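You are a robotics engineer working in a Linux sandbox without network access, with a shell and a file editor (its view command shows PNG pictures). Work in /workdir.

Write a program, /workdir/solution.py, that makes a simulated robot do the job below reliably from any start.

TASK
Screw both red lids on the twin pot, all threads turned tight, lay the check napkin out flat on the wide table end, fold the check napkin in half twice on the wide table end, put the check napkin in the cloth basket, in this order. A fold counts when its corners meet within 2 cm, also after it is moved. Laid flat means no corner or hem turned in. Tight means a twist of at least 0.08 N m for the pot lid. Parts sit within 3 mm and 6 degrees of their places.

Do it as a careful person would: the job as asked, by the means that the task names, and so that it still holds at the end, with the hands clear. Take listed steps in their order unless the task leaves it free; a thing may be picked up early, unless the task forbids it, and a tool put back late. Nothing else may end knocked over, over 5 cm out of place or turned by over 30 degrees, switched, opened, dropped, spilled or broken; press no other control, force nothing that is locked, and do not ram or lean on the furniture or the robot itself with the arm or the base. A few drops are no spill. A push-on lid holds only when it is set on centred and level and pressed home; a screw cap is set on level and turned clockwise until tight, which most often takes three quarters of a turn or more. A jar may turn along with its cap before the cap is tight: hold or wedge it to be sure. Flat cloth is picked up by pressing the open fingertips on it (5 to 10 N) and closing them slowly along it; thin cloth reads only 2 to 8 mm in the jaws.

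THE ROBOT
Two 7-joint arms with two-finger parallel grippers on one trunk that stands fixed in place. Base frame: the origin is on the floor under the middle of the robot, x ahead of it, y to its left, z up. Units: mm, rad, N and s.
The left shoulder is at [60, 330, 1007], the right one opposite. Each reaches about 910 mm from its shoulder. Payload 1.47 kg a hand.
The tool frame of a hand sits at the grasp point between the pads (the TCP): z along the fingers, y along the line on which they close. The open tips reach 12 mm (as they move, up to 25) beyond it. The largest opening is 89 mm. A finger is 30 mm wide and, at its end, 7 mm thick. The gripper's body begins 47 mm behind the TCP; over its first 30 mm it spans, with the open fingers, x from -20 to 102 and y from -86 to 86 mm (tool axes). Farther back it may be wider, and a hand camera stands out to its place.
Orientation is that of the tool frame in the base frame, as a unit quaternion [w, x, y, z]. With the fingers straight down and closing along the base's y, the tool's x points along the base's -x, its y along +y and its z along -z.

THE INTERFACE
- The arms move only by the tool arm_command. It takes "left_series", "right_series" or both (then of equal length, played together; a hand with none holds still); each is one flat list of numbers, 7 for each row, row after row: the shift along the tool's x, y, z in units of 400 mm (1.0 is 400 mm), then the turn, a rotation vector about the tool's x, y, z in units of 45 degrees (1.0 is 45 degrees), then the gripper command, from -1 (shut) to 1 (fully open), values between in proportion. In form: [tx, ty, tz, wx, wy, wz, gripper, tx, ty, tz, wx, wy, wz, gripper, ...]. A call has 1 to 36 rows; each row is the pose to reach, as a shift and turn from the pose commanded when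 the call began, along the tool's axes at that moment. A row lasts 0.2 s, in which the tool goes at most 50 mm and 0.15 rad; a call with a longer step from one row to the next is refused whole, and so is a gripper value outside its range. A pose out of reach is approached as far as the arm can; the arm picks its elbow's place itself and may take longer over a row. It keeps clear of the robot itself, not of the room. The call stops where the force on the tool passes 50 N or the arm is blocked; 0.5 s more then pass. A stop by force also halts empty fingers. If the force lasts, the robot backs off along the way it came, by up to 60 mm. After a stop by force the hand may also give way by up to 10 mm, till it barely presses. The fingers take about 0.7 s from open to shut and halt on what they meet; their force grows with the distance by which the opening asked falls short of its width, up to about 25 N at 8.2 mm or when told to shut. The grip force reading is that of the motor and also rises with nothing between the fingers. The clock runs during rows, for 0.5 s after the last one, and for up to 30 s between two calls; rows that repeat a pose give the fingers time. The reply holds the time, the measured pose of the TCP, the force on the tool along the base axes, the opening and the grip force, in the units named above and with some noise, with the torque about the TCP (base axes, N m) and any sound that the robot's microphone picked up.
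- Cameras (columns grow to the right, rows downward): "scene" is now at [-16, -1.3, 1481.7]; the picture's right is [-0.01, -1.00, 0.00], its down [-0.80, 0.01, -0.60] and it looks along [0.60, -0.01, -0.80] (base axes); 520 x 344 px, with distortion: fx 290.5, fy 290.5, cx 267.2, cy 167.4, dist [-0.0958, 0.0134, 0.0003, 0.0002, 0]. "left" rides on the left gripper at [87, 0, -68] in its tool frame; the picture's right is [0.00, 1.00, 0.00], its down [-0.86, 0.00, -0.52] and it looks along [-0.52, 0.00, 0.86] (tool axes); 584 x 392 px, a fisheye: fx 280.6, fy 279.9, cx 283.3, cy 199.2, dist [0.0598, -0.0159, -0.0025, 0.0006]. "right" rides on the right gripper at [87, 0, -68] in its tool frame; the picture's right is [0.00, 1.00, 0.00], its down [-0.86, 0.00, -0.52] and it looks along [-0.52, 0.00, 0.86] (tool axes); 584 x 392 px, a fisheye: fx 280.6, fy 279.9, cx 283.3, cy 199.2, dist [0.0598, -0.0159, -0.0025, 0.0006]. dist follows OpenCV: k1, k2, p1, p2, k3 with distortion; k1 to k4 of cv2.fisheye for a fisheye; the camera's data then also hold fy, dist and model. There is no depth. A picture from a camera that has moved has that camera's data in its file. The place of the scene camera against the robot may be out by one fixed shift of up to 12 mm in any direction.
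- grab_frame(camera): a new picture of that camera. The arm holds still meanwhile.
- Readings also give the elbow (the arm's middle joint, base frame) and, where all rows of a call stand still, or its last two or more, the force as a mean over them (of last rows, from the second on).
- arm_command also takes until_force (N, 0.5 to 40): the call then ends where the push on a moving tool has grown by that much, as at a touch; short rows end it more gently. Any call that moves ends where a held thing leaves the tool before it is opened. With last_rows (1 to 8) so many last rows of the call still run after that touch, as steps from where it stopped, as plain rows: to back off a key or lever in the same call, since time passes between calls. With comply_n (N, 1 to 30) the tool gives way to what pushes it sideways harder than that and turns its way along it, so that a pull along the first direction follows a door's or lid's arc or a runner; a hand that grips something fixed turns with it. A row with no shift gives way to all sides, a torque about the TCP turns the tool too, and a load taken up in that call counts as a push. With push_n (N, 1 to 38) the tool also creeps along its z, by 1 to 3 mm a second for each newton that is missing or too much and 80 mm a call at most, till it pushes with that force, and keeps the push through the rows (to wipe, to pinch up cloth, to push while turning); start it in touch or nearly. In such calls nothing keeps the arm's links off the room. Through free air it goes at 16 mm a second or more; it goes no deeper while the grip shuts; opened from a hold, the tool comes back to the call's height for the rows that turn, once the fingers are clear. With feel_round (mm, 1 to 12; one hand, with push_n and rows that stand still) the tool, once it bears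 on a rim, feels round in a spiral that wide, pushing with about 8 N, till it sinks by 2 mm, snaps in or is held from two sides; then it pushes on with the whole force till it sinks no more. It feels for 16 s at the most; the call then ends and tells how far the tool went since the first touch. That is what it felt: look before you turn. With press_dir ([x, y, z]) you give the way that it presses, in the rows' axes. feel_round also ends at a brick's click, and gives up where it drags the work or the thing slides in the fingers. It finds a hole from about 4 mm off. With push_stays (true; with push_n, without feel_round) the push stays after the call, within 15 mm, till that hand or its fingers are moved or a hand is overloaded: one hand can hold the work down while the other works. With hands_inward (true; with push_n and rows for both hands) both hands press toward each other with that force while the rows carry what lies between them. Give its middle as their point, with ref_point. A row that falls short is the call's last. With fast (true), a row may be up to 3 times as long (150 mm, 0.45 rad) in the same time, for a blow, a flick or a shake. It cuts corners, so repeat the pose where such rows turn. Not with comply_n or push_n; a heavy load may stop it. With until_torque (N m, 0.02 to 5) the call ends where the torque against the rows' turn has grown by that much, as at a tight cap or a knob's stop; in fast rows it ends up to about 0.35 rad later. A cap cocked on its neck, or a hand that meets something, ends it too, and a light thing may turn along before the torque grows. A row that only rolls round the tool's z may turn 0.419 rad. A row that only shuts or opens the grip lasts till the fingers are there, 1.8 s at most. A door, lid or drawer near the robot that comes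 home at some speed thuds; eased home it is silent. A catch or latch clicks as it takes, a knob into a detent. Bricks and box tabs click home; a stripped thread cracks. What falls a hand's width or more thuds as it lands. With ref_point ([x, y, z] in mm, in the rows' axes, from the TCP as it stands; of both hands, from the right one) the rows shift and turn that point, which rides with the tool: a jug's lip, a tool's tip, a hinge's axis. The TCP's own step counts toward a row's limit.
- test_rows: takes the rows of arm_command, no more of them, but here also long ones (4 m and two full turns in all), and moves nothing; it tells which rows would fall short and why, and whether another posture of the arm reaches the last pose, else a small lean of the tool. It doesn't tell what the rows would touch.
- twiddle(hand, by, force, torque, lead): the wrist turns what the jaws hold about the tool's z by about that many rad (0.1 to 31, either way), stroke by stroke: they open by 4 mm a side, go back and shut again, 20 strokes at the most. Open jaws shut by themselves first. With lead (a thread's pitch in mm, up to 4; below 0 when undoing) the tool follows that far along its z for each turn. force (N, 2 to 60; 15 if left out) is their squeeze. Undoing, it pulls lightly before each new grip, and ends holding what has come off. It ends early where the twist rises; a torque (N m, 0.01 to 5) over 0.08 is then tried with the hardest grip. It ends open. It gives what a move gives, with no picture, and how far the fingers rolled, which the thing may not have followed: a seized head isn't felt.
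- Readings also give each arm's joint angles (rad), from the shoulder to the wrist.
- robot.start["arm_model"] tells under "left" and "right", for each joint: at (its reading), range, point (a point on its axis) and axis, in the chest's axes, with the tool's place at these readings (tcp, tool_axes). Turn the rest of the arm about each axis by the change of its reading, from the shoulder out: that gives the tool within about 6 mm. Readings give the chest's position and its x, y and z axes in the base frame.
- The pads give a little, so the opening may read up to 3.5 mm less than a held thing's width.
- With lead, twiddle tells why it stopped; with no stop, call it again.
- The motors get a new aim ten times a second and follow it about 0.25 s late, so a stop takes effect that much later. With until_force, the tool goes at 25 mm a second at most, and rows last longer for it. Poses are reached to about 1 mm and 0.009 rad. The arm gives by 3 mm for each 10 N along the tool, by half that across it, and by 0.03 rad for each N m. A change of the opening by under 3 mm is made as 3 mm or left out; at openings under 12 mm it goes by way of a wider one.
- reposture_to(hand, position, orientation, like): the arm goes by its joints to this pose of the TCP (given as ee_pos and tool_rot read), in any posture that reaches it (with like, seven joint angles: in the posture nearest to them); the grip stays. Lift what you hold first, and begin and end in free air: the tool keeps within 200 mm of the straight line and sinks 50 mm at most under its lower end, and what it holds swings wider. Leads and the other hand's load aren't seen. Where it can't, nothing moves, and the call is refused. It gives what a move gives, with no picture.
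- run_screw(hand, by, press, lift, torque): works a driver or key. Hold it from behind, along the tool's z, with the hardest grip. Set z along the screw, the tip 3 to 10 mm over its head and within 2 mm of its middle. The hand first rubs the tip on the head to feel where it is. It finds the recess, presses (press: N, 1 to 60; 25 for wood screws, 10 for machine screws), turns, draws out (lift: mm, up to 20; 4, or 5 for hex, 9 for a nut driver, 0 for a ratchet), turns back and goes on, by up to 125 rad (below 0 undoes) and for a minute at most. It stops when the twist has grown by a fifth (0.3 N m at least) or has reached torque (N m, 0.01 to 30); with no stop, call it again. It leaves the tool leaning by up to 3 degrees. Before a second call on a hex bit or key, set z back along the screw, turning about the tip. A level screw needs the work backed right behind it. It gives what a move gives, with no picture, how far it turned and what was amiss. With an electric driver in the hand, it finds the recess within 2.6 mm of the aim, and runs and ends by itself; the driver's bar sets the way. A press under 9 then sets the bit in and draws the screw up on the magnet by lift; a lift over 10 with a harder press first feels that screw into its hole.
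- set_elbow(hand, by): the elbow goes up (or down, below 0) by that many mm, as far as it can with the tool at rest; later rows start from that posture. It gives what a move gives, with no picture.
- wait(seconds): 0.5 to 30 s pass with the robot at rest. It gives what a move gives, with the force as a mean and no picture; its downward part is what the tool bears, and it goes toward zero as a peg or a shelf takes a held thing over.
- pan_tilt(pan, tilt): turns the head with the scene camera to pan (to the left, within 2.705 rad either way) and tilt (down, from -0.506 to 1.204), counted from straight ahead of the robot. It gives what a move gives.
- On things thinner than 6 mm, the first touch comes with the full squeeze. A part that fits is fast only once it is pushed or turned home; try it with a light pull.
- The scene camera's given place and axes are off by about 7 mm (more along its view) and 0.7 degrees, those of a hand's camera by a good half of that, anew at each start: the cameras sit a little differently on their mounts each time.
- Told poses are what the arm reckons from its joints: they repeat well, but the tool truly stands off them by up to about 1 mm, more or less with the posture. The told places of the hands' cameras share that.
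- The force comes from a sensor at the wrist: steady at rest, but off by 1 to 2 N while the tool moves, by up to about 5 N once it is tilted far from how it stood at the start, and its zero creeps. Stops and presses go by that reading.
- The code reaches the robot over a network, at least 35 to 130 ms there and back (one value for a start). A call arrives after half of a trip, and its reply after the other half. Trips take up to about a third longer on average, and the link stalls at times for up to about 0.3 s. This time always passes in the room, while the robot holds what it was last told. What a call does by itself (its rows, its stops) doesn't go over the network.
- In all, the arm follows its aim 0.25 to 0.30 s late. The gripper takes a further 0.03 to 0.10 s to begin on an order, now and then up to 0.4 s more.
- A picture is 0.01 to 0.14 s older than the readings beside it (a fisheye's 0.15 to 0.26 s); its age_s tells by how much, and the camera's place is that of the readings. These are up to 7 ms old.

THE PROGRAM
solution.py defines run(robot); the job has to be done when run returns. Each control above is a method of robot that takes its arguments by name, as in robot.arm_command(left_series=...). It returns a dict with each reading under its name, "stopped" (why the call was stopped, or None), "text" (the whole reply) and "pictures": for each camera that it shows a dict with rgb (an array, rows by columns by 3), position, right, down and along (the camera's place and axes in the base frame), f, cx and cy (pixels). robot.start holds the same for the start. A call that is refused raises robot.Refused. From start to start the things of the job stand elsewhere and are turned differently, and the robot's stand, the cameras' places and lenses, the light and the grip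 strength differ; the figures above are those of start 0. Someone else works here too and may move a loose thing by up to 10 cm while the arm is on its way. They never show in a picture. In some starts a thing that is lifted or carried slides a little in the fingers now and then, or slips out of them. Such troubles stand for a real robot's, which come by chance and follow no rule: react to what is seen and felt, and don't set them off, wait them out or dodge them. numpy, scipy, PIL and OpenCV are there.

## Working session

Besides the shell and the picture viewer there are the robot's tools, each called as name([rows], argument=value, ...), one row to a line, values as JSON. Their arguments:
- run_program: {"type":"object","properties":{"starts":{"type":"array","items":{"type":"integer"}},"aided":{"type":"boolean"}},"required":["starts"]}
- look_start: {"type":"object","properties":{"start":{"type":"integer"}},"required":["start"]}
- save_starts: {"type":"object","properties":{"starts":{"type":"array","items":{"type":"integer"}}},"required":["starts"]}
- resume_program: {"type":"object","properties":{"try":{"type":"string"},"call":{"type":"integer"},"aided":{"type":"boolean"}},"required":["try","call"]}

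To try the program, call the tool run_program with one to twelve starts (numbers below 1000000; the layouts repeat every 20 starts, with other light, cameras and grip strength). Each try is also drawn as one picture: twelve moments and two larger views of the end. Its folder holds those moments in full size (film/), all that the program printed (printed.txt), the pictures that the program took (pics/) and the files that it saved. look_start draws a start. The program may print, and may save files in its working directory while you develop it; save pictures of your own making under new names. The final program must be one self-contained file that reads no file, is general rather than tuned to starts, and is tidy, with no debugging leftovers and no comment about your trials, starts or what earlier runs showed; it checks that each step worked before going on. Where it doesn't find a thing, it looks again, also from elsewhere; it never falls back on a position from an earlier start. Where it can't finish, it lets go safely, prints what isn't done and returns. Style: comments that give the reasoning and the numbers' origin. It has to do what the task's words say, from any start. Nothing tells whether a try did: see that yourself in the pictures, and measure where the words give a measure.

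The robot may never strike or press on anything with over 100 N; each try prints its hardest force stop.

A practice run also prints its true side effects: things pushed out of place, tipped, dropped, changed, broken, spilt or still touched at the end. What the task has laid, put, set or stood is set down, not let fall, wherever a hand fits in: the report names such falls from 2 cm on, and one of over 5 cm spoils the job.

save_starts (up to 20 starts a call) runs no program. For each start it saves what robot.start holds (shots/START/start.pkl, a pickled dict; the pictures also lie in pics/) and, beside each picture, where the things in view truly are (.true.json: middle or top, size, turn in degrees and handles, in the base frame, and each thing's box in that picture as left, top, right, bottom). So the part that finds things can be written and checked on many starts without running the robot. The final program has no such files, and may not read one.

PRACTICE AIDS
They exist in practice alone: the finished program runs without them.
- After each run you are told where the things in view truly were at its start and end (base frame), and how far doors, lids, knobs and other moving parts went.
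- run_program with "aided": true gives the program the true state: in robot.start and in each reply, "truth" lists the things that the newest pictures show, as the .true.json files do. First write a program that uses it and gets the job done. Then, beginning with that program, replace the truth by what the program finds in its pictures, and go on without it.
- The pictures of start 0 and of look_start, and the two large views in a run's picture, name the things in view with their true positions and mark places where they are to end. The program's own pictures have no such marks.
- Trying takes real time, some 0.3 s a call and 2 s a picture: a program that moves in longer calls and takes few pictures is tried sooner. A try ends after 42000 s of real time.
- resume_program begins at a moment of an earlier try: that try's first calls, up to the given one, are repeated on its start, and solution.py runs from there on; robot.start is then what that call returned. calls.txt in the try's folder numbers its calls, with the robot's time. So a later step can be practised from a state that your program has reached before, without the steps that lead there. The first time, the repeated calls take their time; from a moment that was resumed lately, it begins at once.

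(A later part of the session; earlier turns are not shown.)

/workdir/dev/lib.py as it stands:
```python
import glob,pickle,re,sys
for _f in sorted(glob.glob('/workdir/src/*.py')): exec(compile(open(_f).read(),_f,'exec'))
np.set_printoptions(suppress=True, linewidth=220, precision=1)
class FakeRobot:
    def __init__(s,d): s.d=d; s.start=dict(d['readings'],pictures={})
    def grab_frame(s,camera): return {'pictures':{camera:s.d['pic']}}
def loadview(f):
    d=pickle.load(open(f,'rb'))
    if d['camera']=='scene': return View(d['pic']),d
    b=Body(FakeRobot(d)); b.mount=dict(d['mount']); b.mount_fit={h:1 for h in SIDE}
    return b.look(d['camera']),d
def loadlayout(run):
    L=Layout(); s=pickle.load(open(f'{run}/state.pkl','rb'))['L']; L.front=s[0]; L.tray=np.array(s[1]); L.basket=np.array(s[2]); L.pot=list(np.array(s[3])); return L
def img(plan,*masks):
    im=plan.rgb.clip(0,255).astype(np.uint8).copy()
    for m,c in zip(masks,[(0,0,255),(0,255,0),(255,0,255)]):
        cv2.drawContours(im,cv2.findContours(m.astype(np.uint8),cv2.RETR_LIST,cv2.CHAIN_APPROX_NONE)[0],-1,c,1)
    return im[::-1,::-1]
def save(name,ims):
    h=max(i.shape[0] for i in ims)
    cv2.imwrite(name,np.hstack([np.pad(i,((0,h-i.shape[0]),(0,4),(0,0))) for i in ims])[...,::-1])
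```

```bash
cd /workdir && ls src dev | head -150 && wc -l src/* solution.py && cat src/60_spread.py
```

```text
dev:
after.py
arm.py
base.py
blunt.py
both.sh
build.sh
c1.py
c2.py
cal.py
cal2.py
chk1.py
chk2.py
col.py
corn.py
corn2.py
curl.py
cv4.py
cv5.py
cv6.py
e1.py
e10.py
e2.py
e3.py
e4.py
e5.py
e6.py
e7.py
e8.py
e9.py
ed.py
elbow.py
f1.py
f2.py
face.py
fan.py
final_110.py
fl.py
full.py
hook.py
i1.py
i2.py
i3.py
i4.py
i5.py
k1.py
k2.py
k3.py
k4.py
k5.py
k6.py
l1.py
lag.py
lg.sh
lg2.sh
lib.py
mk.sh
mont.py
n1.py
n2.py
n3.py
n4.py
n5.py
nk.py
nk2.py
nk3.py
nk4.py
nk5.py
nk6.py
offs.py
offs2.py
p1.py
p2.py
ph.py
pv.py
q1.py
q10.py
q11.py
q12.py
q13.py
q14.py
q15.py
q16.py
q17.py
q18.py
q2.py
q20.py
q21.py
q22.py
q23.py
q24.py
q25.py
q26.py
q27.py
q3.py
q4.py
q5.py
q6.py
q7.py
q8.py
q9.py
ql.sh
raw.py
rb.sh
s1.py
sc.py
snap.py
snap2.py
src_056
src_090
src_096
src_098
src_110
stages.py
step.sh
sum.py
sum2.py
sv.py
sv2.py
t.py
tips.py
tips2.py
top.sh
tr1.py
undef.py
v.py
z.py
z2.py
z3.py
z4.py

src:
10_head.py
20_camera.py
30_body.py
35_survey.py
40_lidvision.py
45_lids.py
50_napvision.py
60_spread.py
70_fold.py
80_basket.py
90_main.py
    69 src/10_head.py
   198 src/20_camera.py
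   262 src/30_body.py
   108 src/35_survey.py
   140 src/40_lidvision.py
   165 src/45_lids.py
   164 src/50_napvision.py
   415 src/60_spread.py
   152 src/70_fold.py
    77 src/80_basket.py
    66 src/90_main.py
  1800 solution.py
  3616 total


# ---------------------------------------------------------------- holding the napkin

AHEAD, LEFTWARD = np.array([1.0, 0.0]), np.array([0.0, 1.0])
ANY_WAY = heading(np.arange(0, 180, 15))
HELD = 0.7          # the jaws read 1.6 or more with cloth between them, and 0 without


def overview(body, layout):
    """The napkin from high over the gap, or from other sides if need be; the layout is renewed too."""
    centre = layout.spot(TABLE_DEPTH / 2)
    for hand, height, lean in (("right", 420, 20), ("left", 440, 20), ("right", 520, 28)):
        with suppress(Setback):
            view = body.look_at(hand, above(layout.spot(120), 0), height, lean=lean, alone=True)
            # A napkin that lies on the tray or in the basket may hide them; they then keep their places.
            with suppress(Setback):
                layout.survey(view, centre, (260, 560))
            return Napkin(Plan(view, layout.spot(8 + 210), (210, 520)))    # from just behind the front edge on
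    raise Setback("the napkin is nowhere in view")


def close_look(body, hand, place, alone=False):
    """The napkin round that place, from straight above so that raised cloth isn't seen displaced."""
    return Napkin(Plan(body.look_at(hand, above(place, 0), 260, lean=12, alone=alone), place, 170))


def two_views(body, near, height, lean, floor=0.0):
    """The napkin near that place, seen with the camera turned toward the robot and away from it.

    A hand camera's tilt shifts what it sees by up to 10 mm; in the mean of the two views that cancels."""
    hand = "left" if near[1] > 60 else "right"
    back = np.clip(180 - 170 * SIDE[hand], *(arm_bearing(hand, near) + np.array([15, 345])))
    views = [body.look_at(hand, above(near, 0), height, *how, alone=True) for how in ((180, lean), (back, 0))]
    return [Napkin(without_floor(Plan(view, near, (220, 330), TABLE_Z + floor + 2))) for view in views]


def mean_corners(views):
    return np.mean([napkin.corners() for napkin in views], 0)


def check_held(body, *hands):
    if any(body.opening(hand) < HELD for hand in hands):
        raise Setback("the napkin is not in the fingers")


def touch_down(body, poses):
    """Bring the fingertips down to just over the cloth; from the basket's height on, by feel."""
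    def at(pose, height):
        return pose.shifted([0, 0, height - drawn_back(pose.opening)])

    body.move({hand: [leaning(hand, at(pose, 100)), at(pose, BASKET_HEIGHT + 10)] for hand, pose in poses.items()}, rows=2)
    if body.move({hand: [at(pose, 6)] for hand, pose in poses.items()}, step=5, until_force=8):
        raise Setback("a finger landed on something")


def pinch(body, poses, force=6):
    """Press the open fingertips on the cloth and close them slowly along it."""
    touch_down(body, poses)
    level = {hand: replace(pose, tip=np.array([*pose.tip[:2], body.pose(hand).tip[2]])) for hand, pose in poses.items()}
    # Slowly is under 5 mm a row, 25 mm a second.
    openings = [PINCH] * 5 + list(np.linspace(PINCH, 0, 8))
    body.move({hand: [replace(pose, opening=opening) for opening in openings] for hand, pose in level.items()}, push_n=force)
    # Friction may hold the jaws ajar till they are off the table; each newton has bent the arm by 0.8 mm.
    body.move({hand: [body.pose(hand).shifted([0, 0, 3 + 0.8 * force])] for hand in poses}, rows=3)
    check_held(body, *poses)


def carried(body, hand, place, height, yaw=None):
    """The hand with its fingertips there, upright or leaning ahead as far as reach demands."""
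    pose = replace(body.pose(hand), tip=above(place, height), lean=(0.0, 0.0))
    return leaning(hand, pose if yaw is None else replace(pose, yaw=yaw), AHEAD)


def carry_both(body, layout, span, stations, yaws=None, aside=0.0, **how):
    """Take both hands, span apart, through stations of (distance behind the front edge, height)."""
    body.move({hand: [carried(body, hand, layout.spot(behind, aside + side * span / 2), height, (yaws or {}).get(hand))
                      for behind, height in stations] for hand, side in SIDE.items()}, **how)
    check_held(body, *SIDE)


def hand_span(body):
    return distance(body.pose("left").tip, body.pose("right").tip)


def let_go(body, *hands, away=(0.0, 0.0)):
    """Open just enough to free the pleat, and rise off it."""
    body.grip(hands, PINCH + 14)
    body.move({hand: [leaning(hand, body.pose(hand).shifted([*away, 60]))] for hand in hands}, step=25)


def part_hands(body, *hands):
    """Hands that stand close move sideways first, or their cameras would meet as they turn."""
    if hands and hand_span(body) < 260:
        body.move({hand: [leaning(hand, body.pose(hand).shifted([0, 260 / len(hands) * SIDE[hand], 50]))] for hand in hands})


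def put_down(body, layout):
    """Lay what is held on the middle of the table, and clear the hands away."""
    holding = [hand for hand in SIDE if body.asked[hand] == 0 and body.opening(hand) >= HELD]
    empty = [hand for hand in SIDE if hand not in holding]
    if empty:
        let_go(body, *empty)
        part_hands(body, *empty)
        body.park(*empty)
    if holding:
        poses = {hand: body.pose(hand) for hand in holding}
        middle = np.mean([pose.tip for pose in poses.values()], 0)
        narrow = min(1.0, (layout.gap - 160) / hand_span(body))
        # Hands that stand close keep the lean that holds their wrists apart.
        close = hand_span(body) < 130
        body.move({hand: [leaning(hand, Pose(above(layout.spot(170) + narrow * (pose.tip - middle)[:2], height),
                                             pose.yaw, np.multiply(close, pose.lean)), AHEAD)
                          for height in (max(middle[2] - TABLE_Z, 70), 20)] for hand, pose in poses.items()}, step=25)
        let_go(body, *holding)
        part_hands(body, *holding)


def recover(body, layout, setback):
    """Say what went wrong and free the hands; a stop on the way leaves them less far to go."""
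    print("napkin:", setback)
    for _ in range(3):
        with suppress(Setback):
            return put_down(body, layout)


# ---------------------------------------------------------------- spreading the napkin

NEAR_HEM = 25.0     # where the spread napkin begins, behind the table's front edge
OVERHANG = 8.0      # the hem then hangs 50 mm over the edge; at 90 its weight would draw the napkin off
# Joint angles that hold a hand level with the elbow up. Left to itself it may swing 300 mm out to the side.
LEVEL_POSTURE = (0.5, 0.1, -0.5, 2.7, 2.0, 1.6, -2.8)


def hang(body, layout, behind, height, yaws=None):
    """Hang the napkin taut between the hands; returns how far apart they then are."""
    poses = {hand: body.pose(hand) for hand in SIDE}
    # Unless told otherwise the hands turn as the line between them does, so that the cloth isn't twisted.
    turn = 90 - bearing(poses["left"].tip - poses["right"].tip)
    yaws = {hand: np.clip(pose.yaw + turn, 70, 290) for hand, pose in poses.items()} | (yaws or {})
    carry_both(body, layout, hand_span(body) - 10, [(150, max(height, 220)), (behind, height)], yaws, step=35)
    carry_both(body, layout, DIAGONAL, [(behind, height)], step=5, until_force=1.5)
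    return hand_span(body)


def pinch_tip(body, layout, hand, near, choose, closings, yaw=None):
    """Pinch the tip that choose picks from a close look near that place.

    With one fingertip on more layers than the other a pinch fails; it is then tried another way."""
    for attempt in range(3):
        napkin = close_look(body, hand, near)
        near = choose(napkin)
        pose = napkin.pinch_near(layout, hand, near, closings, yaw, margin=2 + 4 * attempt)
        with suppress(Setback):
            return pinch(body, {hand: pose})
        let_go(body, hand)
        closings = heading(pose.yaw + np.arange(-45, 46, 15))
    raise Setback("the pinch takes no cloth")


def catch_lowest(body, layout, holder):
    """Hang the napkin from one hand, over the table, and shut the other on its lowest corner."""
    free = OTHER[holder]
    place, toward = np.array([max(layout.front + 100, 620), 0.0]), heading(-65 * SIDE[free])

    def level(tip, back, aside=0):
        return Pose(tip + [*aside * across(toward) - back * toward, 0], 180 + bearing(toward), 95 * toward, OPEN)

    held, height = body.pose(holder), 700
    body.move({holder: [leaning(holder, held.shifted([0, 0, 60])),
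                        leaning(holder, Pose(above(place, height), np.clip(held.yaw, 120, 240)))],
               free: body.way_to(free, parked(free))}, step=35)
    body.reposture(free, level(above(place, 225), 150, -110 * SIDE[free]), LEVEL_POSTURE)
    for attempt in range(4):
        views = []
        for aside in (-110, 110):
            body.go(free, level(above(place, 225), 150, aside * SIDE[free]), rest=3)
            views.append(body.look(free))
        corner, miss = lowest_corner(views, place, toward)
        check_held(body, holder)
        if corner is None:
            height -= 100
        elif miss < 20 + 6 * attempt and distance(corner[:2], place) < 130:
            body.go(free, level(corner + [0, 0, 6], 110), step=35)
            body.go(free, level(corner + [0, 0, 6], -25), step=20)
            body.grip([free], 0, rows=5)
            if body.opening(free) >= HELD:
                return
            body.go(free, level(corner, 150), step=25)
        # Turned, the napkin shows its corners from another side.
        body.go(holder, leaning(holder, Pose(above(place, max(height, 500)), (180, 110, 250, 180)[attempt])))
    raise Setback("the hanging napkin's corner can't be caught")


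def swap_to_flap(body, layout):
    """Lay the stretched diagonal down, and move one hand on to the corner of the upper half.

    The halves hang together. Drawn over the front edge, their corners come last and lie out flat."""
    span = min(hand_span(body) - 40, layout.gap - 45)
    carry_both(body, layout, span, [(-15, 290), (-15, 170), (215, 60), (275, BASKET_HEIGHT + 7)], aside=10, step=25, rest=2)
    flaps = Napkin(Plan(View(body.picture("scene")), layout.spot(150), (190, 290)))
    grips = {hand: body.pose(hand).tip[:2] for hand in SIDE}
    middle = np.mean(list(grips.values()), 0)

    def flap_corner(napkin, hand):
        """On that hand's side, the point with the longest way round from grip to grip."""
        points = napkin.outline[SIDE[hand] * (napkin.outline[:, 1] - middle[1]) > 15]
        if not len(points):
            raise Setback("the halves don't lie out")
        return points[sum(np.linalg.norm(points - grip, axis=1) for grip in grips.values()).argmax()]

    corners = {hand: flap_corner(flaps, hand) for hand in SIDE}
    hems = {hand: unit(grips[OTHER[hand]] - corner) for hand, corner in corners.items()}
    hand = upper_half(flaps, np.mean(list(corners.values()), 0) + 85 * AHEAD)
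    let_go(body, hand)
    pinch_tip(body, layout, hand, corners[hand], lambda napkin: flap_corner(napkin, hand),
              heading(bearing(hems[hand]) + np.array([90, 80, 100, 70, 110])), bearing(hems[hand]))
    return hand


def upper_half(flaps, overlap):
    """Where the halves overlap, the checks run along the upper one's long hem, 30 degrees off the fold."""
    return max(SIDE, key=lambda hand: flaps.stripes(overlap, heading(-62 * SIDE[hand])))


def hangs_open(body):
    """Whether the head sees the whole napkin hang between the hands, with nothing slung over the hem."""
    axes = wall_axes(AHEAD)
    centre = axes @ (np.mean([body.pose(hand).tip for hand in SIDE], 0) - [0, 0, SHORT / 2])
    wall = Plan(View(body.picture("scene")).turned(axes), centre, (190, 260), centre[2])
    return Napkin(wall).area > 0.75 * LONG * SHORT


def take_long_hem(body, layout, napkin):
    """From a pinch at a tip of the heap, end with the napkin hanging open by a long hem.

    What hangs lowest is always a corner, and from a corner it is the opposite one."""
    # Of a napkin that lies folded, the far right corner is a loose one.
    tip = napkin.corners()[2] if napkin.corner_gaps().max() < 15 else napkin.tips()[0]
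    holder = "left" if tip[1] > layout.spot(0)[1] else "right"
    body.park(OTHER[holder])
    pinch_tip(body, layout, holder, tip, lambda seen: min(seen.tips(), key=lambda place: distance(place, tip)), ANY_WAY)
    for _ in range(4):
        catch_lowest(body, layout, holder)
        holder = OTHER[holder]
        # A caught corner leaves the jaws on the camera's side, which so must face the other hand.
        # Each grip lies 15 to 35 mm in from its corner.
        if hang(body, layout, 150, 400, {hand: 180 - 90 * side for hand, side in SIDE.items()}) > DIAGONAL - 60:
            holder = swap_to_flap(body, layout)
            span = hang(body, layout, 260, SHORT + 20, {OTHER[holder]: 180 + 90 * SIDE[holder]})
            if LONG - 90 < span < LONG + 10 and hangs_open(body):
                return
        body.grip([OTHER[holder]], OPEN)
    raise Setback("found no long hem")


def take_near_hem(body, layout, napkin):
    """Pinch the two near corners of a napkin that is spread already."""
    ends = dict(zip(("left", "right"), napkin.corners()))
    along = unit(ends["left"] - ends["right"])
    square = heading(bearing(across(along)) + np.array([0, -10, 10]))
    pinch(body, {hand: napkin.pinch_near(layout, hand, end, square, 180 + 90 * SIDE[hand]) for hand, end in ends.items()})
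    hang(body, layout, 260, SHORT + 20)


def lay_back(body, layout):
    """Draw the hanging napkin toward the robot, till the pinched hem can hang over the front edge."""
    span = hand_span(body) - 6
    carry_both(body, layout, span, [(315, SHORT + 5)], step=35, rest=2)
    carry_both(body, layout, span, [(255, 228), (195, 195), (40, 60), (-OVERHANG, 20)], step=22)
    let_go(body, *SIDE, away=(-10, 0))


def draw_out(body, layout, napkin):
    """Press near the far corners and slide them to their places; the near hem trails over the edge."""
    far = dict(zip(("right", "left"), napkin.corners()[2:]))
    along = unit(far["left"] - far["right"])
    half = min(distance(*far.values()) + 24, LONG + 8) / 2
    ends = {hand: pinch_pose(layout, hand, layout.spot(NEAR_HEM + SHORT - 24, side * (half - 60)), LEFTWARD, yaw=180)
            for hand, side in SIDE.items()}
    starts = {hand: replace(end, tip=np.array([*far[hand] - 60 * SIDE[hand] * along + 24 * across(along), end.tip[2]]))
              for hand, end in ends.items()}
    touch_down(body, starts)
    slide(body, {hand: (ends[hand].tip - starts[hand].tip)[:2] for hand in SIDE})


def slide(body, shifts):
    """Press the fingertips on the cloth under them and slide it over the table, which has less friction."""
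    body.move({hand: [body.pose(hand), body.pose(hand).shifted([*shift, 0])] for hand, shift in shifts.items()},
              rows=5, step=8, push_n=5.5)
    body.move({hand: [leaning(hand, body.pose(hand).shifted([0, 0, 50]))] for hand in shifts}, step=25)


def is_flat(napkin):
    """A hem turned in is a strip of 20 mm or more, and so is the gap at a corner turned in."""
    misfit = np.abs(side_lengths(napkin.corners()) - [LONG, SHORT, LONG, SHORT])
    return napkin.area > 0.96 * LONG * SHORT and misfit.max() < 15 and napkin.corner_gaps().max() < 15


def corner_press(layout, hand, place, inward):
    """The shut hand with the lowest part of its fingertips on that place, or as near as leaves room to slide.

    If they can, the fingertips lie along a creased tip's ridge, and so press both of its ends."""
    for by, closing in product((0, 5, 10, 15), (unit(inward), LEFTWARD, AHEAD)):
        with suppress(Setback):
            spot = place + by * inward * LEFTWARD
            lean = pinch_pose(layout, hand, spot, closing, 0, 180).lean
            pose = pinch_pose(layout, hand, spot + 12 * lean / max(np.hypot(*lean), 10), closing, 0, 180)
            if layout.has_room(pose.shifted([*-6 * inward, 0])):
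                return pose
    raise Setback("no room to press a corner")


# A corner's tip may keep a crease, 10 mm in from it. By how the tip points, this is the way of the
# finger that flattens it: (distance from the long hem, from the short hem, height) at each station.
# A tip that points down props up a tent. Its ridge is rolled inward over the tip, from right over the
# hem, since a hem that the finger leaves behind turns under. A tip that points up is swept outward.
STROKES = {"down": ((-1, 7, 11), (10, 7, 7.5), (15, 7, 3)),
           "up": ((26, 26, 3), (16, 16, 3), (6, 6, 3)),
           "flat": ((23, 23, 6), (23, 23, 4), (23, 23, 3))}


def iron(body, layout, corners, curls, ends, by):
    """Press two opposite corners flat, and slide them apart so that the hems shift by that much."""
    # The first 2.5 mm at each end only take up slack; so does the way back from a tent, 12 mm.
    stretch = by / 1.5 + 2.5 * all(curls[index] != "down" for index in ends.values())
    paths, shifts = {}, {}
    for hand, index in ends.items():
        inward = np.sign(corners.mean(0) - corners[index])
        stroke = np.multiply(STROKES[curls[index]], [*inward, 1])
        press = corner_press(layout, hand, corners[index] + stroke[-1, :2], inward)
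        paths[hand] = [press.shifted(station - [*stroke[-1, :2], 0]) for station in stroke]
        shifts[hand] = stretch * unit(corners[index] - corners.mean(0)) - 12 * (curls[index] == "down") * inward * AHEAD
    touch_down(body, {hand: path[0].shifted([0, 0, -6]) for hand, path in paths.items()})
    body.move({hand: path[1:] for hand, path in paths.items()}, rows=3)
    slide(body, shifts)


def curl(views, corners, index):
    """How a corner's tip points, as seen from across the napkin and from over it.

    A tent is 24 to 29 wide from across. A tip that stands up leans away from that camera and so looks
    sharp, but from above it is over 23 wide or leaves 200 square mm bare, as a turned-in hem does.
    Flat tips read up to 21 and 140."""
    facing, over = views if index < 2 else views[::-1]
    if facing.bluntness(corners[index]) > 22:
        return "down"
    return "up" if over.bluntness(corners[index]) > 22 or over.corner_lacks()[index] > 170 else "flat"


def smooth(body, layout, middle):
    """Make the open napkin square and its corners flat. Returns them, and whether they all are.

    The weave keeps some shear from hanging by a diagonal. By as much the first fold's layers would lie
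    apart, and from 4 mm on a pinch loses the lower one. A curled tip would turn in as its hem lands."""
    diagonals, tried = [{"left": 0, "right": 2}, {"left": 3, "right": 1}], set()
    for attempt, limit in enumerate(chain((2, 2, 2.5, 2.5, 3), repeat(np.inf))):
        views = two_views(body, middle, 410, 0)
        corners, shear = mean_corners(views), np.mean([napkin.shear() for napkin in views])
        curls = [curl(views, corners, index) for index in range(4)]
        if attempt == 0:
            # A tip that stands up by 10 mm looks flat, so all but the tents are swept once.
            curls = ["down" if way == "down" else "up" for way in curls]
        # A tip that stays curled gets the other stroke, and after both it is only pressed.
        ways = [next(way for way in (curls[index], *STROKES) if (index, way) not in tried) for index in range(4)]
        tried |= {(index, way) for index, way in enumerate(ways) if way != "flat"}
        longer, shorter = diagonals if shear > 0 else diagonals[::-1]
        strokes = [(ends, by) for ends, by in ((longer, 0), (shorter, abs(shear)))
                   if by > limit or any(ways[index] != "flat" for index in ends.values())]
        if not strokes:
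            return corners, set(curls) == {"flat"}
        for ends, by in strokes:
            iron(body, layout, corners, ways, ends, by)


def turn_over(body, layout):
    """Lift the spread napkin by its near hem and lay it away from the robot, the other face up."""
    take_near_hem(body, layout, overview(body, layout))
    span = hand_span(body) - 6
    carry_both(body, layout, span, [(20, SHORT + 5)], step=35, rest=2)
    carry_both(body, layout, span, [(80, 228), (140, 195), (285, 60), (320, 20)], step=22)
    let_go(body, *SIDE)


def spread(body, layout):
    """Work from any heap to a napkin that lies flat and square, and return its corners.

    A tip that lies far under slides on under any push from above. With the napkin turned over, a sweep opens it."""
    take, draws, untried, turns = None, 0, True, 2
    for _ in range(24):
        try:
            napkin = overview(body, layout)
            corners = napkin.corners()
            if draws and corners[2:, 0].min() < layout.front + NEAR_HEM + SHORT - 14:
                draws -= 1
                draw_out(body, layout, napkin)
            elif untried and is_flat(napkin) and corners[:, 0].min() > layout.front + 10:
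                untried = False
                corners, flat = smooth(body, layout, napkin.middle)
                if not flat:
                    print("napkin: a corner's tip stays curled;", "turning it over" if turns else "folding it as it is")
                if flat or not turns:
                    return corners
                take, draws, turns = None, 0, turns - 1
                turn_over(body, layout)
            else:
                # A napkin that is nearly open is only laid again; if that didn't do, it is hung out anew.
                take = take_near_hem if napkin.area > 0.85 * LONG * SHORT and take is not take_near_hem else take_long_hem
                take(body, layout, napkin)
                lay_back(body, layout)
                draws, untried = 2, True
        except Setback as setback:
            recover(body, layout, setback)
            draws = 0
    raise Setback("the napkin doesn't come to lie flat")
```

```bash
cd /workdir && for s in 247 235; do echo == $s; grep -E "^(FLAT|IRON|SMOOTHED)" runs/115_start$s/log.txt; done; cat dev/i3.py; cat dev/full.py | head -120
```

```text
== 247
FLAT blunt [14, 12, 14, 14] over [12, 12, 11, 14] lack [50, 0, 36, 125] shear 9.5 c0:in4z1 c1:in2z1 c2:in1z1 c3:in15z1 off[-3. -2.] tskew 23 0.98
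IRON {'l': 'up', 'r': 'up'} [0, 2] 0
IRON {'l': 'up', 'r': 'up'} [3, 1] 9.5
FLAT blunt [11, 11, 11, 12] over [12, 11, 9, 14] lack [30, 1, 10, 91] shear 3.9 c0:in1z1 c1:in0z1 c2:in-0z1 c3:in16z1 off[-0. -2.] tskew 18 0.99
IRON {'l': 'flat', 'r': 'flat'} [3, 1] 3.9
FLAT blunt [12, 11, 11, 12] over [11, 12, 8, 12] lack [25, 2, 0, 102] shear -0.9 c0:in2z1 c1:in1z1 c2:in-0z1 c3:in16z1 off[ 0. -3.] tskew 11 0.99
SMOOTHED True 
== 235
FLAT blunt [22, 14, 12, 9] over [21, 11, 11, 9] lack [80, 10, 34, 6] shear 9.5 c3:in11z10 c2:in1z1 c1:in0z1 c0:in-2z6 off[-1. -2.] tskew -9 0.95
IRON {'l': 'down', 'r': 'up'} [0, 2] 0
IRON {'l': 'up', 'r': 'up'} [3, 1] 9.5
FLAT blunt [16, 12, 14, 9] over [18, 9, 12, 9] lack [73, 4, 1, 17] shear -1.7 c3:in12z8 c2:in0z1 c1:in-1z1 c0:in-0z5 off[ 1. -2.] tskew -21 0.97
SMOOTHED True 
FLAT blunt [14, 14, 15, 11] over [11, 10, 11, 12] lack [12, 12, 23, 4] shear 10.6 c0:in1z1 c1:in1z1 c2:in1z1 c3:in3z12 off[-2. -2.] tskew 14 0.98
IRON {'l': 'up', 'r': 'up'} [0, 2] 0
IRON {'l': 'up', 'r': 'up'} [3, 1] 10.6
FLAT blunt [12, 12, 14, 14] over [12, 12, 11, 14] lack [9, 16, 14, 3] shear 1.1 c0:in1z1 c1:in1z1 c2:in1z1 c3:in1z4 off[-1. -1.] tskew 1 1.0
SMOOTHED True 
exec(open('/workdir/dev/lib.py').read())
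rows=[]
def lack(n,k,R=45):
    C=n.corners(); P=n.plan
    m=P.shrunk(P.inside(C),1.5)&~n.mask&(np.linalg.norm(P.xy-C[k],axis=-1)<R)&P.seen
    return P.area(m)
for pre in sys.argv[1:]:
  for f in sorted(glob.glob(f'/workdir/runs/{pre}*/log.txt')):
    run=f[:-8]; L=open(f).read().split('\n'); pics=[]
    for l in L:
        if ' pic ' in l: pics.append((int(l.split()[0][1:]),l.split()[2]))
        if l.startswith('FLAT') and ' c3:' in l:
            vs=[loadview(f'{run}/v{n:03d}_{cam}.pkl') for n,cam in pics[-2:]]
            t=[t for t in vs[1][1]['readings']['truth'] if t['name']=='check napkin'][0]; own=np.array(t['own_corners'])
            N=[Napkin(without_floor(Plan(v,own.mean(0),(220,330),TABLE_Z+2))) for v,_ in vs]
            C=[n.corners() for n in N]
            for k,(c,i,z) in enumerate(re.findall(r'c(\d):in(-?\d+)z(-?\d+)',l)):
                r=[]
                for j in ((0,1) if k<2 else (1,0)):
                    out=unit(np.sign(C[j][k]-N[j].middle))
                    r+=[N[j].bluntness(C[j][k]),C[j][k]@out-(N[j].outline@out).max(),lack(N[j],k)]
                rows.append([int(run.split('start')[1]),pics[-1][0],k,int(c),int(i),int(z),*r])
np.save('/tmp/i3.npy',rows)
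class TimeUp(BaseException): pass
CAP=1250
_ov2=overview
def overview(b,L):
    if b.readings['clock']>CAP: raise TimeUp
    return _ov2(b,L)
_run=run
def run(robot):
    f=robot.pan_tilt
    def g(**k): _N[0]+=1; return f(**k)
    robot.pan_tilt=g
    try: _run(robot)
    except TimeUp: print('TIME UP')
    print('real',round(_time.time()-_T0))
```

```bash
cd /workdir && cat src/50_napvision.py && cat dev/hook.py && cat dev/tips.py && cat dev/lib.py
```

```text
# ---------------------------------------------------------------- seeing the napkin

PINCH = 32.0    # opening before a pinch: it gathers a pleat half as high


class Napkin:
    """The napkin's outline as one view shows it."""

    def __init__(self, plan):
        self.plan, self.mask = plan, cloth_mask(plan)
        self.area = self.plan.area(self.mask)
        if self.area < 50 * 50:
            raise Setback("the napkin is not in view")
        contour = max(cv2.findContours(self.mask.astype(np.uint8), cv2.RETR_EXTERNAL, cv2.CHAIN_APPROX_NONE)[0], key=len)
        self.outline = self.plan.xy[contour[:, 0, 1], contour[:, 0, 0]]
        self.middle = self.plan.xy[self.mask].mean(0)

    def extreme(self, direction):
        return self.outline[(self.outline @ direction).argmax()]

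    def tips(self):
        """The outline's pointed places, sharpest first: a free corner has a quarter of cloth round it."""
        share = self.plan.at(self.plan.mean(self.mask | ~self.plan.seen, np.ones_like(self.mask), 7), self.outline)
        found = []
        for index in np.argsort(share):
            if (not found or share[index] < 0.42) and all(distance(self.outline[index], other) > 45 for other in found):
                found.append(self.outline[index])
        return found

    def corners(self):
        """Where the outline's four straight sides meet: near left, near right, far right, far left."""
        box = cv2.boxPoints(cv2.minAreaRect(self.outline.astype(np.float32))).astype(float)
        box = box[np.argsort([-bearing(corner - box.mean(0)) % 360 for corner in box])][[2, 1, 0, 3]]
        ways = np.array([unit(way) for way in np.roll(box, -1, 0) - box])
        nearest = np.argmin([np.abs((self.outline - start) @ across(way)) for start, way in zip(box, ways)], 0)
        lines = []
        for index, (start, way, length) in enumerate(zip(box, ways, side_lengths(box))):
            # The corners themselves may be round or curled, so a side's ends are left out.
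            side = self.outline[(nearest == index) & (np.abs((self.outline - start) @ way / length - 0.5) < 0.42)]
            if len(side) < 20:
                return box
            line = cv2.fitLine(side.astype(np.float32), cv2.DIST_HUBER, 1.0, 0.01, 0.01).ravel()
            lines.append([*across(line[:2]), across(line[:2]) @ line[2:]])
        pairs = np.stack([np.roll(lines, 1, 0), lines], 1)
        return np.linalg.solve(pairs[..., :2], pairs[..., 2:])[..., 0]

    def wave(self, place, direction):
        """The checks' swing along that direction round that place; its phase tells where white lies."""
        plan = self.plan
        # A window of about one check's radius tells directions some 10 degrees apart.
        cloth = plan.shrunk(self.mask & plan.seen, 4)
        swing = np.exp(-((plan.xy - place) ** 2).sum(-1) / (2 * 24 ** 2)) * cloth * (plan.blueness - plan.mean(plan.blueness, cloth, 12))
        return (swing * np.exp(2j * np.pi * (plan.xy - place) @ direction / CHECK)).sum()

    def stripes(self, place, direction):
        """How strongly the checks round that place repeat along and across that direction."""
        return sum(abs(self.wave(place, way)) ** 2 for way in (direction, across(direction)))

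    def to_middle(self, place, along):
        """How far along from a place within 6 mm of it the uppermost layer's middle line runs."""
        white = np.angle(self.wave(place, along)) / (2 * np.pi) * CHECK
        return min(white + np.array([MIDDLE_OFF_WHITE, -MIDDLE_OFF_WHITE]), key=abs)

    def to_edge(self, place, outward):
        """How far outward from a place near it the outline runs."""
        ahead, aside = np.array([outward, across(outward)]) @ (self.outline - place).T
        ahead = ahead[(np.abs(aside) < 12) & (np.abs(ahead) < 45)]
        if not len(ahead):
            raise Setback("the napkin's edge isn't where it was")
        return float(np.median(ahead))

    def shear(self):
        """How far to the left of the far hem's middle the near hem's lies, by the open napkin's checks."""
        corners = self.corners()
        along = lengthwise(corners)
        waves = np.array([self.wave(corners.mean(0) + by * across(along), along) for by in (-115, 0, 115)])
        # Cut off by the hems, the outer windows are centred only 218 apart.
        return np.angle(waves[1:] / waves[:-1]).sum() / (2 * np.pi) * CHECK * SHORT / 218

    def corner_gaps(self):
        """How far the cloth stays from each of its corners."""
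        return np.linalg.norm(self.outline - self.corners()[:, None], axis=2).min(1)

    def corner_lacks(self):
        """How much area between its straight sides the cloth leaves bare near each corner."""
        plan, corners = self.plan, self.corners()
        bare = plan.xy[plan.shrunk(plan.inside(corners), 1.5) & plan.seen & ~self.mask]
        return (np.linalg.norm(bare - corners[:, None], axis=2) < 45).sum(1) * plan.cell ** 2

    def bluntness(self, corner):
        """The outline's width 3 mm in from its end at that corner; blur makes it 10 for a sharp one."""
        outward = unit(np.sign(corner - self.middle))
        reach = self.outline @ outward
        return np.ptp(self.outline[reach > reach.max() - 3] @ across(outward))

    def pinch_near(self, layout, hand, goal, closings, yaw=None, margin=2):
        """The pinch nearest to goal, along one of these directions, with both fingertips wholly on cloth."""
        places = goal + np.moveaxis(np.mgrid[-70:71:2, -70:71:2], 0, -1).reshape(-1, 2)
        places = places[np.argsort(np.linalg.norm(places - goal, axis=1))]
        cloth, options = self.plan.shrunk(self.mask, margin), []
        for closing in closings:
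            pads = np.array([side * (PINCH / 2 + depth) * closing + width * across(closing) for side in (1, -1)
                             for depth in (0, FINGER_THICKNESS) for width in np.linspace(-0.5, 0.5, 5) * FINGER_WIDTH])
            fits = places[self.plan.at(cloth, places[:, None] + pads).min(1) > 0.5]
            for place in np.concatenate([fits[:20], fits[20::25]]):
                with suppress(Setback):
                    pose = pinch_pose(layout, hand, place, closing, yaw=yaw)
                    # A leaning finger holds with its corner only: 3 degrees count as a millimetre.
                    options.append((distance(place, goal) + np.hypot(*pose.lean) / 3, pose))
                    break
        if not options:
            raise Setback("no place to pinch the napkin")
        return min(options, key=lambda option: option[0])[1]


def side_lengths(corners):
    """Of the near, right, far and left side."""
    return np.linalg.norm(corners - np.roll(corners, -1, 0), axis=1)


def lengthwise(corners):
    """The direction from the right side's middle to the left one's."""
    near_left, near_right, far_right, far_left = corners
    return unit(near_left + far_left - near_right - far_right)


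def lowest_corner(views, place, toward):
    """Where the sight lines to the lowest yellow of the napkin that hangs over that place meet.

    Also returns by how much they miss each other: two low corners may each be lowest in one view."""
    axes = wall_axes(toward)
    # From 215 mm up, the sight lines pass over the basket and all else that is tan.
    centre, sights = axes @ above(place, 335), []
    for view in views:
        plan = Plan(view.turned(axes), centre, (120, 200), centre[2])
        yellow = plan.opened(pale(plan) & (plan.blueness < -0.35) & (plan.redness > -0.05), 4)
        points = plan.xy[yellow & best_patch(plan.closed(yellow, 22), yellow)]
        if len(points) < 200:
            return None, np.inf
        lowest = points[points[:, 0] < points[:, 0].min() + 5].mean(0)
        sights.append(unit(np.array([*lowest, centre[2]]) @ axes - view.place))
    apart = views[1].place - views[0].place
    lengths = np.linalg.lstsq(np.transpose([sights[0], -sights[1]]), apart, rcond=None)[0]
    ends = [view.place + length * sight for view, length, sight in zip(views, lengths, sights)]
    return np.mean(ends, 0), distance(*ends)


def pinch_pose(layout, hand, place, closing, opening=PINCH, yaw=None):
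    """The hand on the table at that place, turned near that yaw or else with its camera to the left.

    Both fingertips must touch, so the hand may lean only about the line on which they close."""
    turn = arm_bearing(hand, place)
    outward = across(closing) * np.sign(across(closing) @ heading(turn))
    first = jaw_yaw(closing, 225 + turn if yaw is None else yaw)
    for yaw in (first, first - 180, first + 180):
        for lean in range(0, 46, 2):
            pose = Pose(above(place, FINGER_WIDTH / 2 * np.sin(np.radians(lean))), yaw, lean * outward, opening)
            if within_reach(hand, pose):
                if 10 < yaw - turn < 350 and layout.has_room(pose):
                    return pose
                break
    raise Setback("no room or reach for a pinch")

# ======== DEV HOOK (not part of the final program)
import pickle, time as _time
np.set_printoptions(suppress=True, linewidth=220, precision=1)
_LOG=[]; _N=[0]; _T0=_time.time()
def log(*a):
    if not _LOG: _LOG.append(open('log.txt','w'))
    _print(*a,file=_LOG[0],flush=True)
_print=print
def print(*a): _print(*a); log('PRINT',*a)
def truth(b,name): return [t for t in b.readings.get('truth') or [] if t['name']==name]
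def tline(b):
    if not b.readings.get('truth'): return ''
    if getattr(b,'stage','lids')=='lids':
        return ' | '+' '.join(f"{t['name'][-3:]}{[int(v) for v in t['centre']]}{t['yaw']:.0f}/{t['tilt']}".replace(' ','') for t in b.readings['truth'] if 'pot' in t['name'] and 'tray' not in t['name'])
    t=truth(b,'check napkin')
    return f" | {np.array(t[0]['own_corners']).astype(int).tolist()} top{t[0]['top_z']:.0f} o{t[0]['lies_open']}".replace(', ',',') if t else ''
_send=Body.send
def send(b,series,options):
    r=_send(b,series,options); _N[0]+=1; s=f"#{_N[0]} t={b.readings['clock']:.1f} "
    for h in series:
        p=b.pose(h); g=series[h][-1]
        s+=f"{h[0].upper()}{np.round(p.tip-[0,0,720],1).tolist() if p.tip[2]<735 else np.round(p.tip-[0,0,720]).astype(int).tolist()} y{p.yaw:.0f} l{np.round(p.lean).astype(int).tolist()} e{distance(p.tip,g.tip):.1f} op{b.opening(h)} F{b.force(h).tolist()} tz{b.twist(h)} j={np.round(b.readings[h+'_joint angles'],1).tolist()} ".replace(', ',',')
    snd=[l for l in b.readings['text'].split('\n') if 'sound' in l or 'heard' in l or 'short' in l]
    log(s,options or '',('ASKED' if 'asked' in r else r[:200]) if r else '',snd or '',tline(b).strip()); return r
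Body.send=send
_pic=Body.picture
def picture(b,camera):
    r=b.robot.grab_frame(camera=camera); _N[0]+=1
    if 'truth' in r: b.readings['truth']=r['truth']
    p=r['pictures'][camera]
    pickle.dump({'pic':p,'readings':{k:v for k,v in b.readings.items() if k not in('pictures','arm_model')},'mount':b.mount,'camera':camera},open(f'v{_N[0]:03d}_{camera}.pkl','wb'))
    log(f'#{_N[0]} pic',camera); return p
Body.picture=picture
_init=Body.__init__
def init(b,robot):
    _init(b,robot)
    if not hasattr(robot,'_w'):
        robot._w=1; f=robot.reposture_to
        def g(**k):
            _N[0]+=1; h=k['hand']
            try: r=f(**k)
            except robot.Refused as e: log(f'#{_N[0]} reposture REFUSED',e); raise
            log(f'#{_N[0]} t={r["clock"]:.1f} reposture',h,b.readings[h+'_joint angles'],r[h+'_joint angles'],r['stopped'] or ''); return r
        robot.reposture_to=g
    for h in SIDE:
        if b.readings[h+'_finger_force']>8: b.asked[h]=0 if b.opening(h)<20 else 45
Body.__init__=init

def start(robot):
    b=Body(robot); b.stage='nap'; L=Layout()
    if robot.start['clock']<0.1:
        b.park('left','right'); robot.pan_tilt(pan=0,tilt=0.92); _N[0]+=1
        L.survey(View(b.picture('scene')),(620,0),(380,850))
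        for p in truth(b,'twin pot'): L.pot=[np.array(p['centre'][:2])+s*41*heading(p['yaw']) for s in (1,-1)]
    else:
        key=robot.start['clock']; STATE=min(STATES,key=lambda s:distance(s['key'],key)); b.n=STATE['n']; log('STATE',b.n)
        L.front,L.tray,L.basket,*pot=map(np.array,STATE['L']); L.pot=list(pot[0]) if pot else []
        b.mount={h:np.array(m) for h,m in STATE['mount'].items()}; b.mount_fit={h:1 for h in SIDE}
    return b,L
def keep(b,L): pickle.dump({'L':(L.front,L.tray.round(1).tolist(),L.basket.round(1).tolist(),np.round(L.pot,1).tolist()),'mount':{h:m.tolist() for h,m in b.mount.items()}},open('state.pkl','wb'))
def skew(c): return distance(c[0],c[2])-distance(c[1],c[3])
def report(n):
    c=n.corners(); log('SEEN',c.round().astype(int).tolist(),'sides',side_lengths(c).round().astype(int).tolist(),'gaps',n.corner_gaps().round().astype(int).tolist(),'area',round(n.area/LONG/SHORT,3))
_ov=overview
def overview(b,L):
    n=_ov(b,L); keep(b,L); log('gap',round(L.gap),L.spot(0).round()); report(n); return n
def _named(f):
    def g(*a,**k):
        log('>>',f.__name__); return f(*a,**k)
    return g
for _k in 'swap_to_flap catch_lowest take_long_hem take_near_hem lay_back draw_out put_down fold_lengthwise fold_crosswise put_in_basket make_room iron smooth take_crest turn_over'.split(): globals()[_k]=_named(globals()[_k])
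def spreadof(b):
    t=truth(b,'check napkin')
    if t:
        c=np.array(t[0]['own_corners']); return np.linalg.norm(c[:,None]-c,axis=2).round(1)[np.triu_indices(4,1)].tolist()
_le=lid_edge
def lid_edge(v,p):
    r=_le(v,p); log('edge',round(r,1)); return r
_hi=home_in
def home_in(*a):
    r=_hi(*a); log('home',np.round(r,1)); return r
_hang=hang
def hang(b,*a):
    r=_hang(b,*a); t=truth(b,'check napkin'); s=''
    if t:
        c=np.array(t[0]['own_corners'])
        for h in SIDE:
            d=np.linalg.norm(c-b.pose(h).tip,axis=1); s+=f' {h[0]}:c{d.argmin()}@{d.min():.0f}'
    log('HANG',round(r),s); return r
_pn=Napkin.pinch_near
def _pn2(n,L,hand,goal,*a,**k):
    r=_pn(n,L,hand,goal,*a,**k); log('GOAL',hand,np.round(goal).astype(int).tolist(),'->',np.round(r.tip[:2]).astype(int).tolist(),round(r.yaw)); return r
Napkin.pinch_near=_pn2
_lc=lowest_corner
def lowest_corner(*a):
    r=_lc(*a); log('LOWEST',None if r[0] is None else np.round(r[0]).astype(int).tolist(),np.round(r[1])); return r
_uh=upper_half
def upper_half(f,o):
    r=_uh(f,o); log('UPPER',r,round(np.log(f.stripes(o,heading(-62))/f.stripes(o,heading(62))),1)); return r
_ho=hangs_open
def hangs_open(b):
    r=_ho(b); log('OPEN',r); return r
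def cs(b): return np.array(truth(b,'check napkin')[0]['own_corners']) if truth(b,'check napkin') else None
_ms=measure; _L=[]
def measure(b,near,*a):
    r=_ms(b,near,*a)
    t=truth(b,'check napkin')
    log('MEAS',r.round().astype(int).tolist(),side_lengths(r).astype(float).round(1).tolist(),'strip',round(strip_error(r),1),'packet',round(packet_error(r),1))
    if t: log('TRUE',np.array(t[0]['own_corners']).astype(int).tolist(),spreadof(b),'top',t[0]['top_z'],t[0]['lies_open'])
    return r
_dn=do_napkin
def do_napkin(b,L):
    b.stage='nap'; log('NAPKIN t',b.readings['clock'],round(_time.time()-_T0)); return _dn(b,L)
_tv=two_views
def two_views(b,near,height,*a):
    r=_tv(b,near,height,*a)
    if height==410:
        c=mean_corners(r); own=cs(b); s=''
        if own is not None:
            o=np.array([own[np.linalg.norm(own[:,:2]-p,axis=1).argmin()] for p in c]); off=np.median(o[:,:2]-c,0)
            s=' '.join(f"c{np.linalg.norm(own[:,:2]-c[k],axis=1).argmin()}:in{(o[k,:2]-off-c[k])@unit(np.sign(c.mean(0)-c[k])):.0f}z{o[k,2]-720:.0f}" for k in range(4))+f' off{off.round()} tskew {skew(o[:,:2]):.0f}'
        log('FLAT blunt',[int(r[k//2].bluntness(c[k])) for k in range(4)],'over',[int(r[1-k//2].bluntness(c[k])) for k in range(4)],'lack',np.mean([n.corner_lacks() for n in r],0).astype(int).tolist(),'shear',round(np.mean([n.shear() for n in r]),1),s,truth(b,'check napkin')[0]['lies_open'] if own is not None else '')
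    return r
_pc=plan_crosswise
def plan_crosswise(*a):
    g,s=_pc(*a); log('PLAN',{h:np.round(p.lean).tolist() for h,p in g.items()},round(s)); return g,s
_tm=Napkin.to_middle
def _tm2(n,p,a):
    r=_tm(n,p,a); log('MIDDLE',np.round(p).tolist(),round(r,1)); return r
Napkin.to_middle=_tm2
_ir=iron
def iron(b,L,c,curls,ends,by):
    log('IRON',{h[0]:curls[i] for h,i in ends.items()},list(ends.values()),round(by,1)); return _ir(b,L,c,curls,ends,by)
exec(open('/workdir/dev/lib.py').read())
import json
from PIL import Image
def view(f):
    p=json.load(open(f[:-3]+'json')); p['rgb']=np.array(Image.open(f).convert('RGB')); return View(p)
def nap(v,half):
    aim=v.place+v.axes[2]*(TABLE_Z-v.place[2])/v.axes[2][2]
    n=Napkin(without_floor(Plan(v,aim[:2],(330,400),TABLE_Z+2,2.0)))
    return Napkin(without_floor(Plan(v,n.middle,half)))
rows=[]
for s in sys.argv[2:]:
    run=f'runs/{sys.argv[1]}_start{s}'
    fs=sorted(glob.glob(run+'/pics/*.png'),key=lambda f:int(f.split('/')[-1].split('_')[0]))
    ims=[]
    for k in (-11,-10):
        v=view(fs[k]); n=nap(v,(170,235)); c=n.corners()
        print(s,fs[k].split('/')[-1],c.round().tolist(),n.corner_gaps().round(1),n.corner_lacks(),np.round([n.bluntness(x) for x in c]))
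        for i in range(4):
            p=Plan(v,c[i],(45,45),TABLE_Z+2,0.4)
            im=np.ascontiguousarray(img(p)); im=cv2.resize(im,(190,190))
            cv2.putText(im,f'{s} c{i} {fs[k].split("/")[-1][:3]}',(4,16),0,0.5,(255,255,255),1); ims.append(im)
    rows.append(np.hstack(ims))
cv2.imwrite('/tmp/tips.png',np.vstack(rows)[...,::-1])
import glob,pickle,re,sys
for _f in sorted(glob.glob('/workdir/src/*.py')): exec(compile(open(_f).read(),_f,'exec'))
np.set_printoptions(suppress=True, linewidth=220, precision=1)
class FakeRobot:
    def __init__(s,d): s.d=d; s.start=dict(d['readings'],pictures={})
    def grab_frame(s,camera): return {'pictures':{camera:s.d['pic']}}
def loadview(f):
    d=pickle.load(open(f,'rb'))
    if d['camera']=='scene': return View(d['pic']),d
    b=Body(FakeRobot(d)); b.mount=dict(d['mount']); b.mount_fit={h:1 for h in SIDE}
    return b.look(d['camera']),d
def loadlayout(run):
    L=Layout(); s=pickle.load(open(f'{run}/state.pkl','rb'))['L']; L.front=s[0]; L.tray=np.array(s[1]); L.basket=np.array(s[2]); L.pot=list(np.array(s[3])); return L
def img(plan,*masks):
    im=plan.rgb.clip(0,255).astype(np.uint8).copy()
    for m,c in zip(masks,[(0,0,255),(0,255,0),(255,0,255)]):
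        cv2.drawContours(im,cv2.findContours(m.astype(np.uint8),cv2.RETR_LIST,cv2.CHAIN_APPROX_NONE)[0],-1,c,1)
    return im[::-1,::-1]
def save(name,ims):
    h=max(i.shape[0] for i in ims)
    cv2.imwrite(name,np.hstack([np.pad(i,((0,h-i.shape[0]),(0,4),(0,0))) for i in ims])[...,::-1])
```

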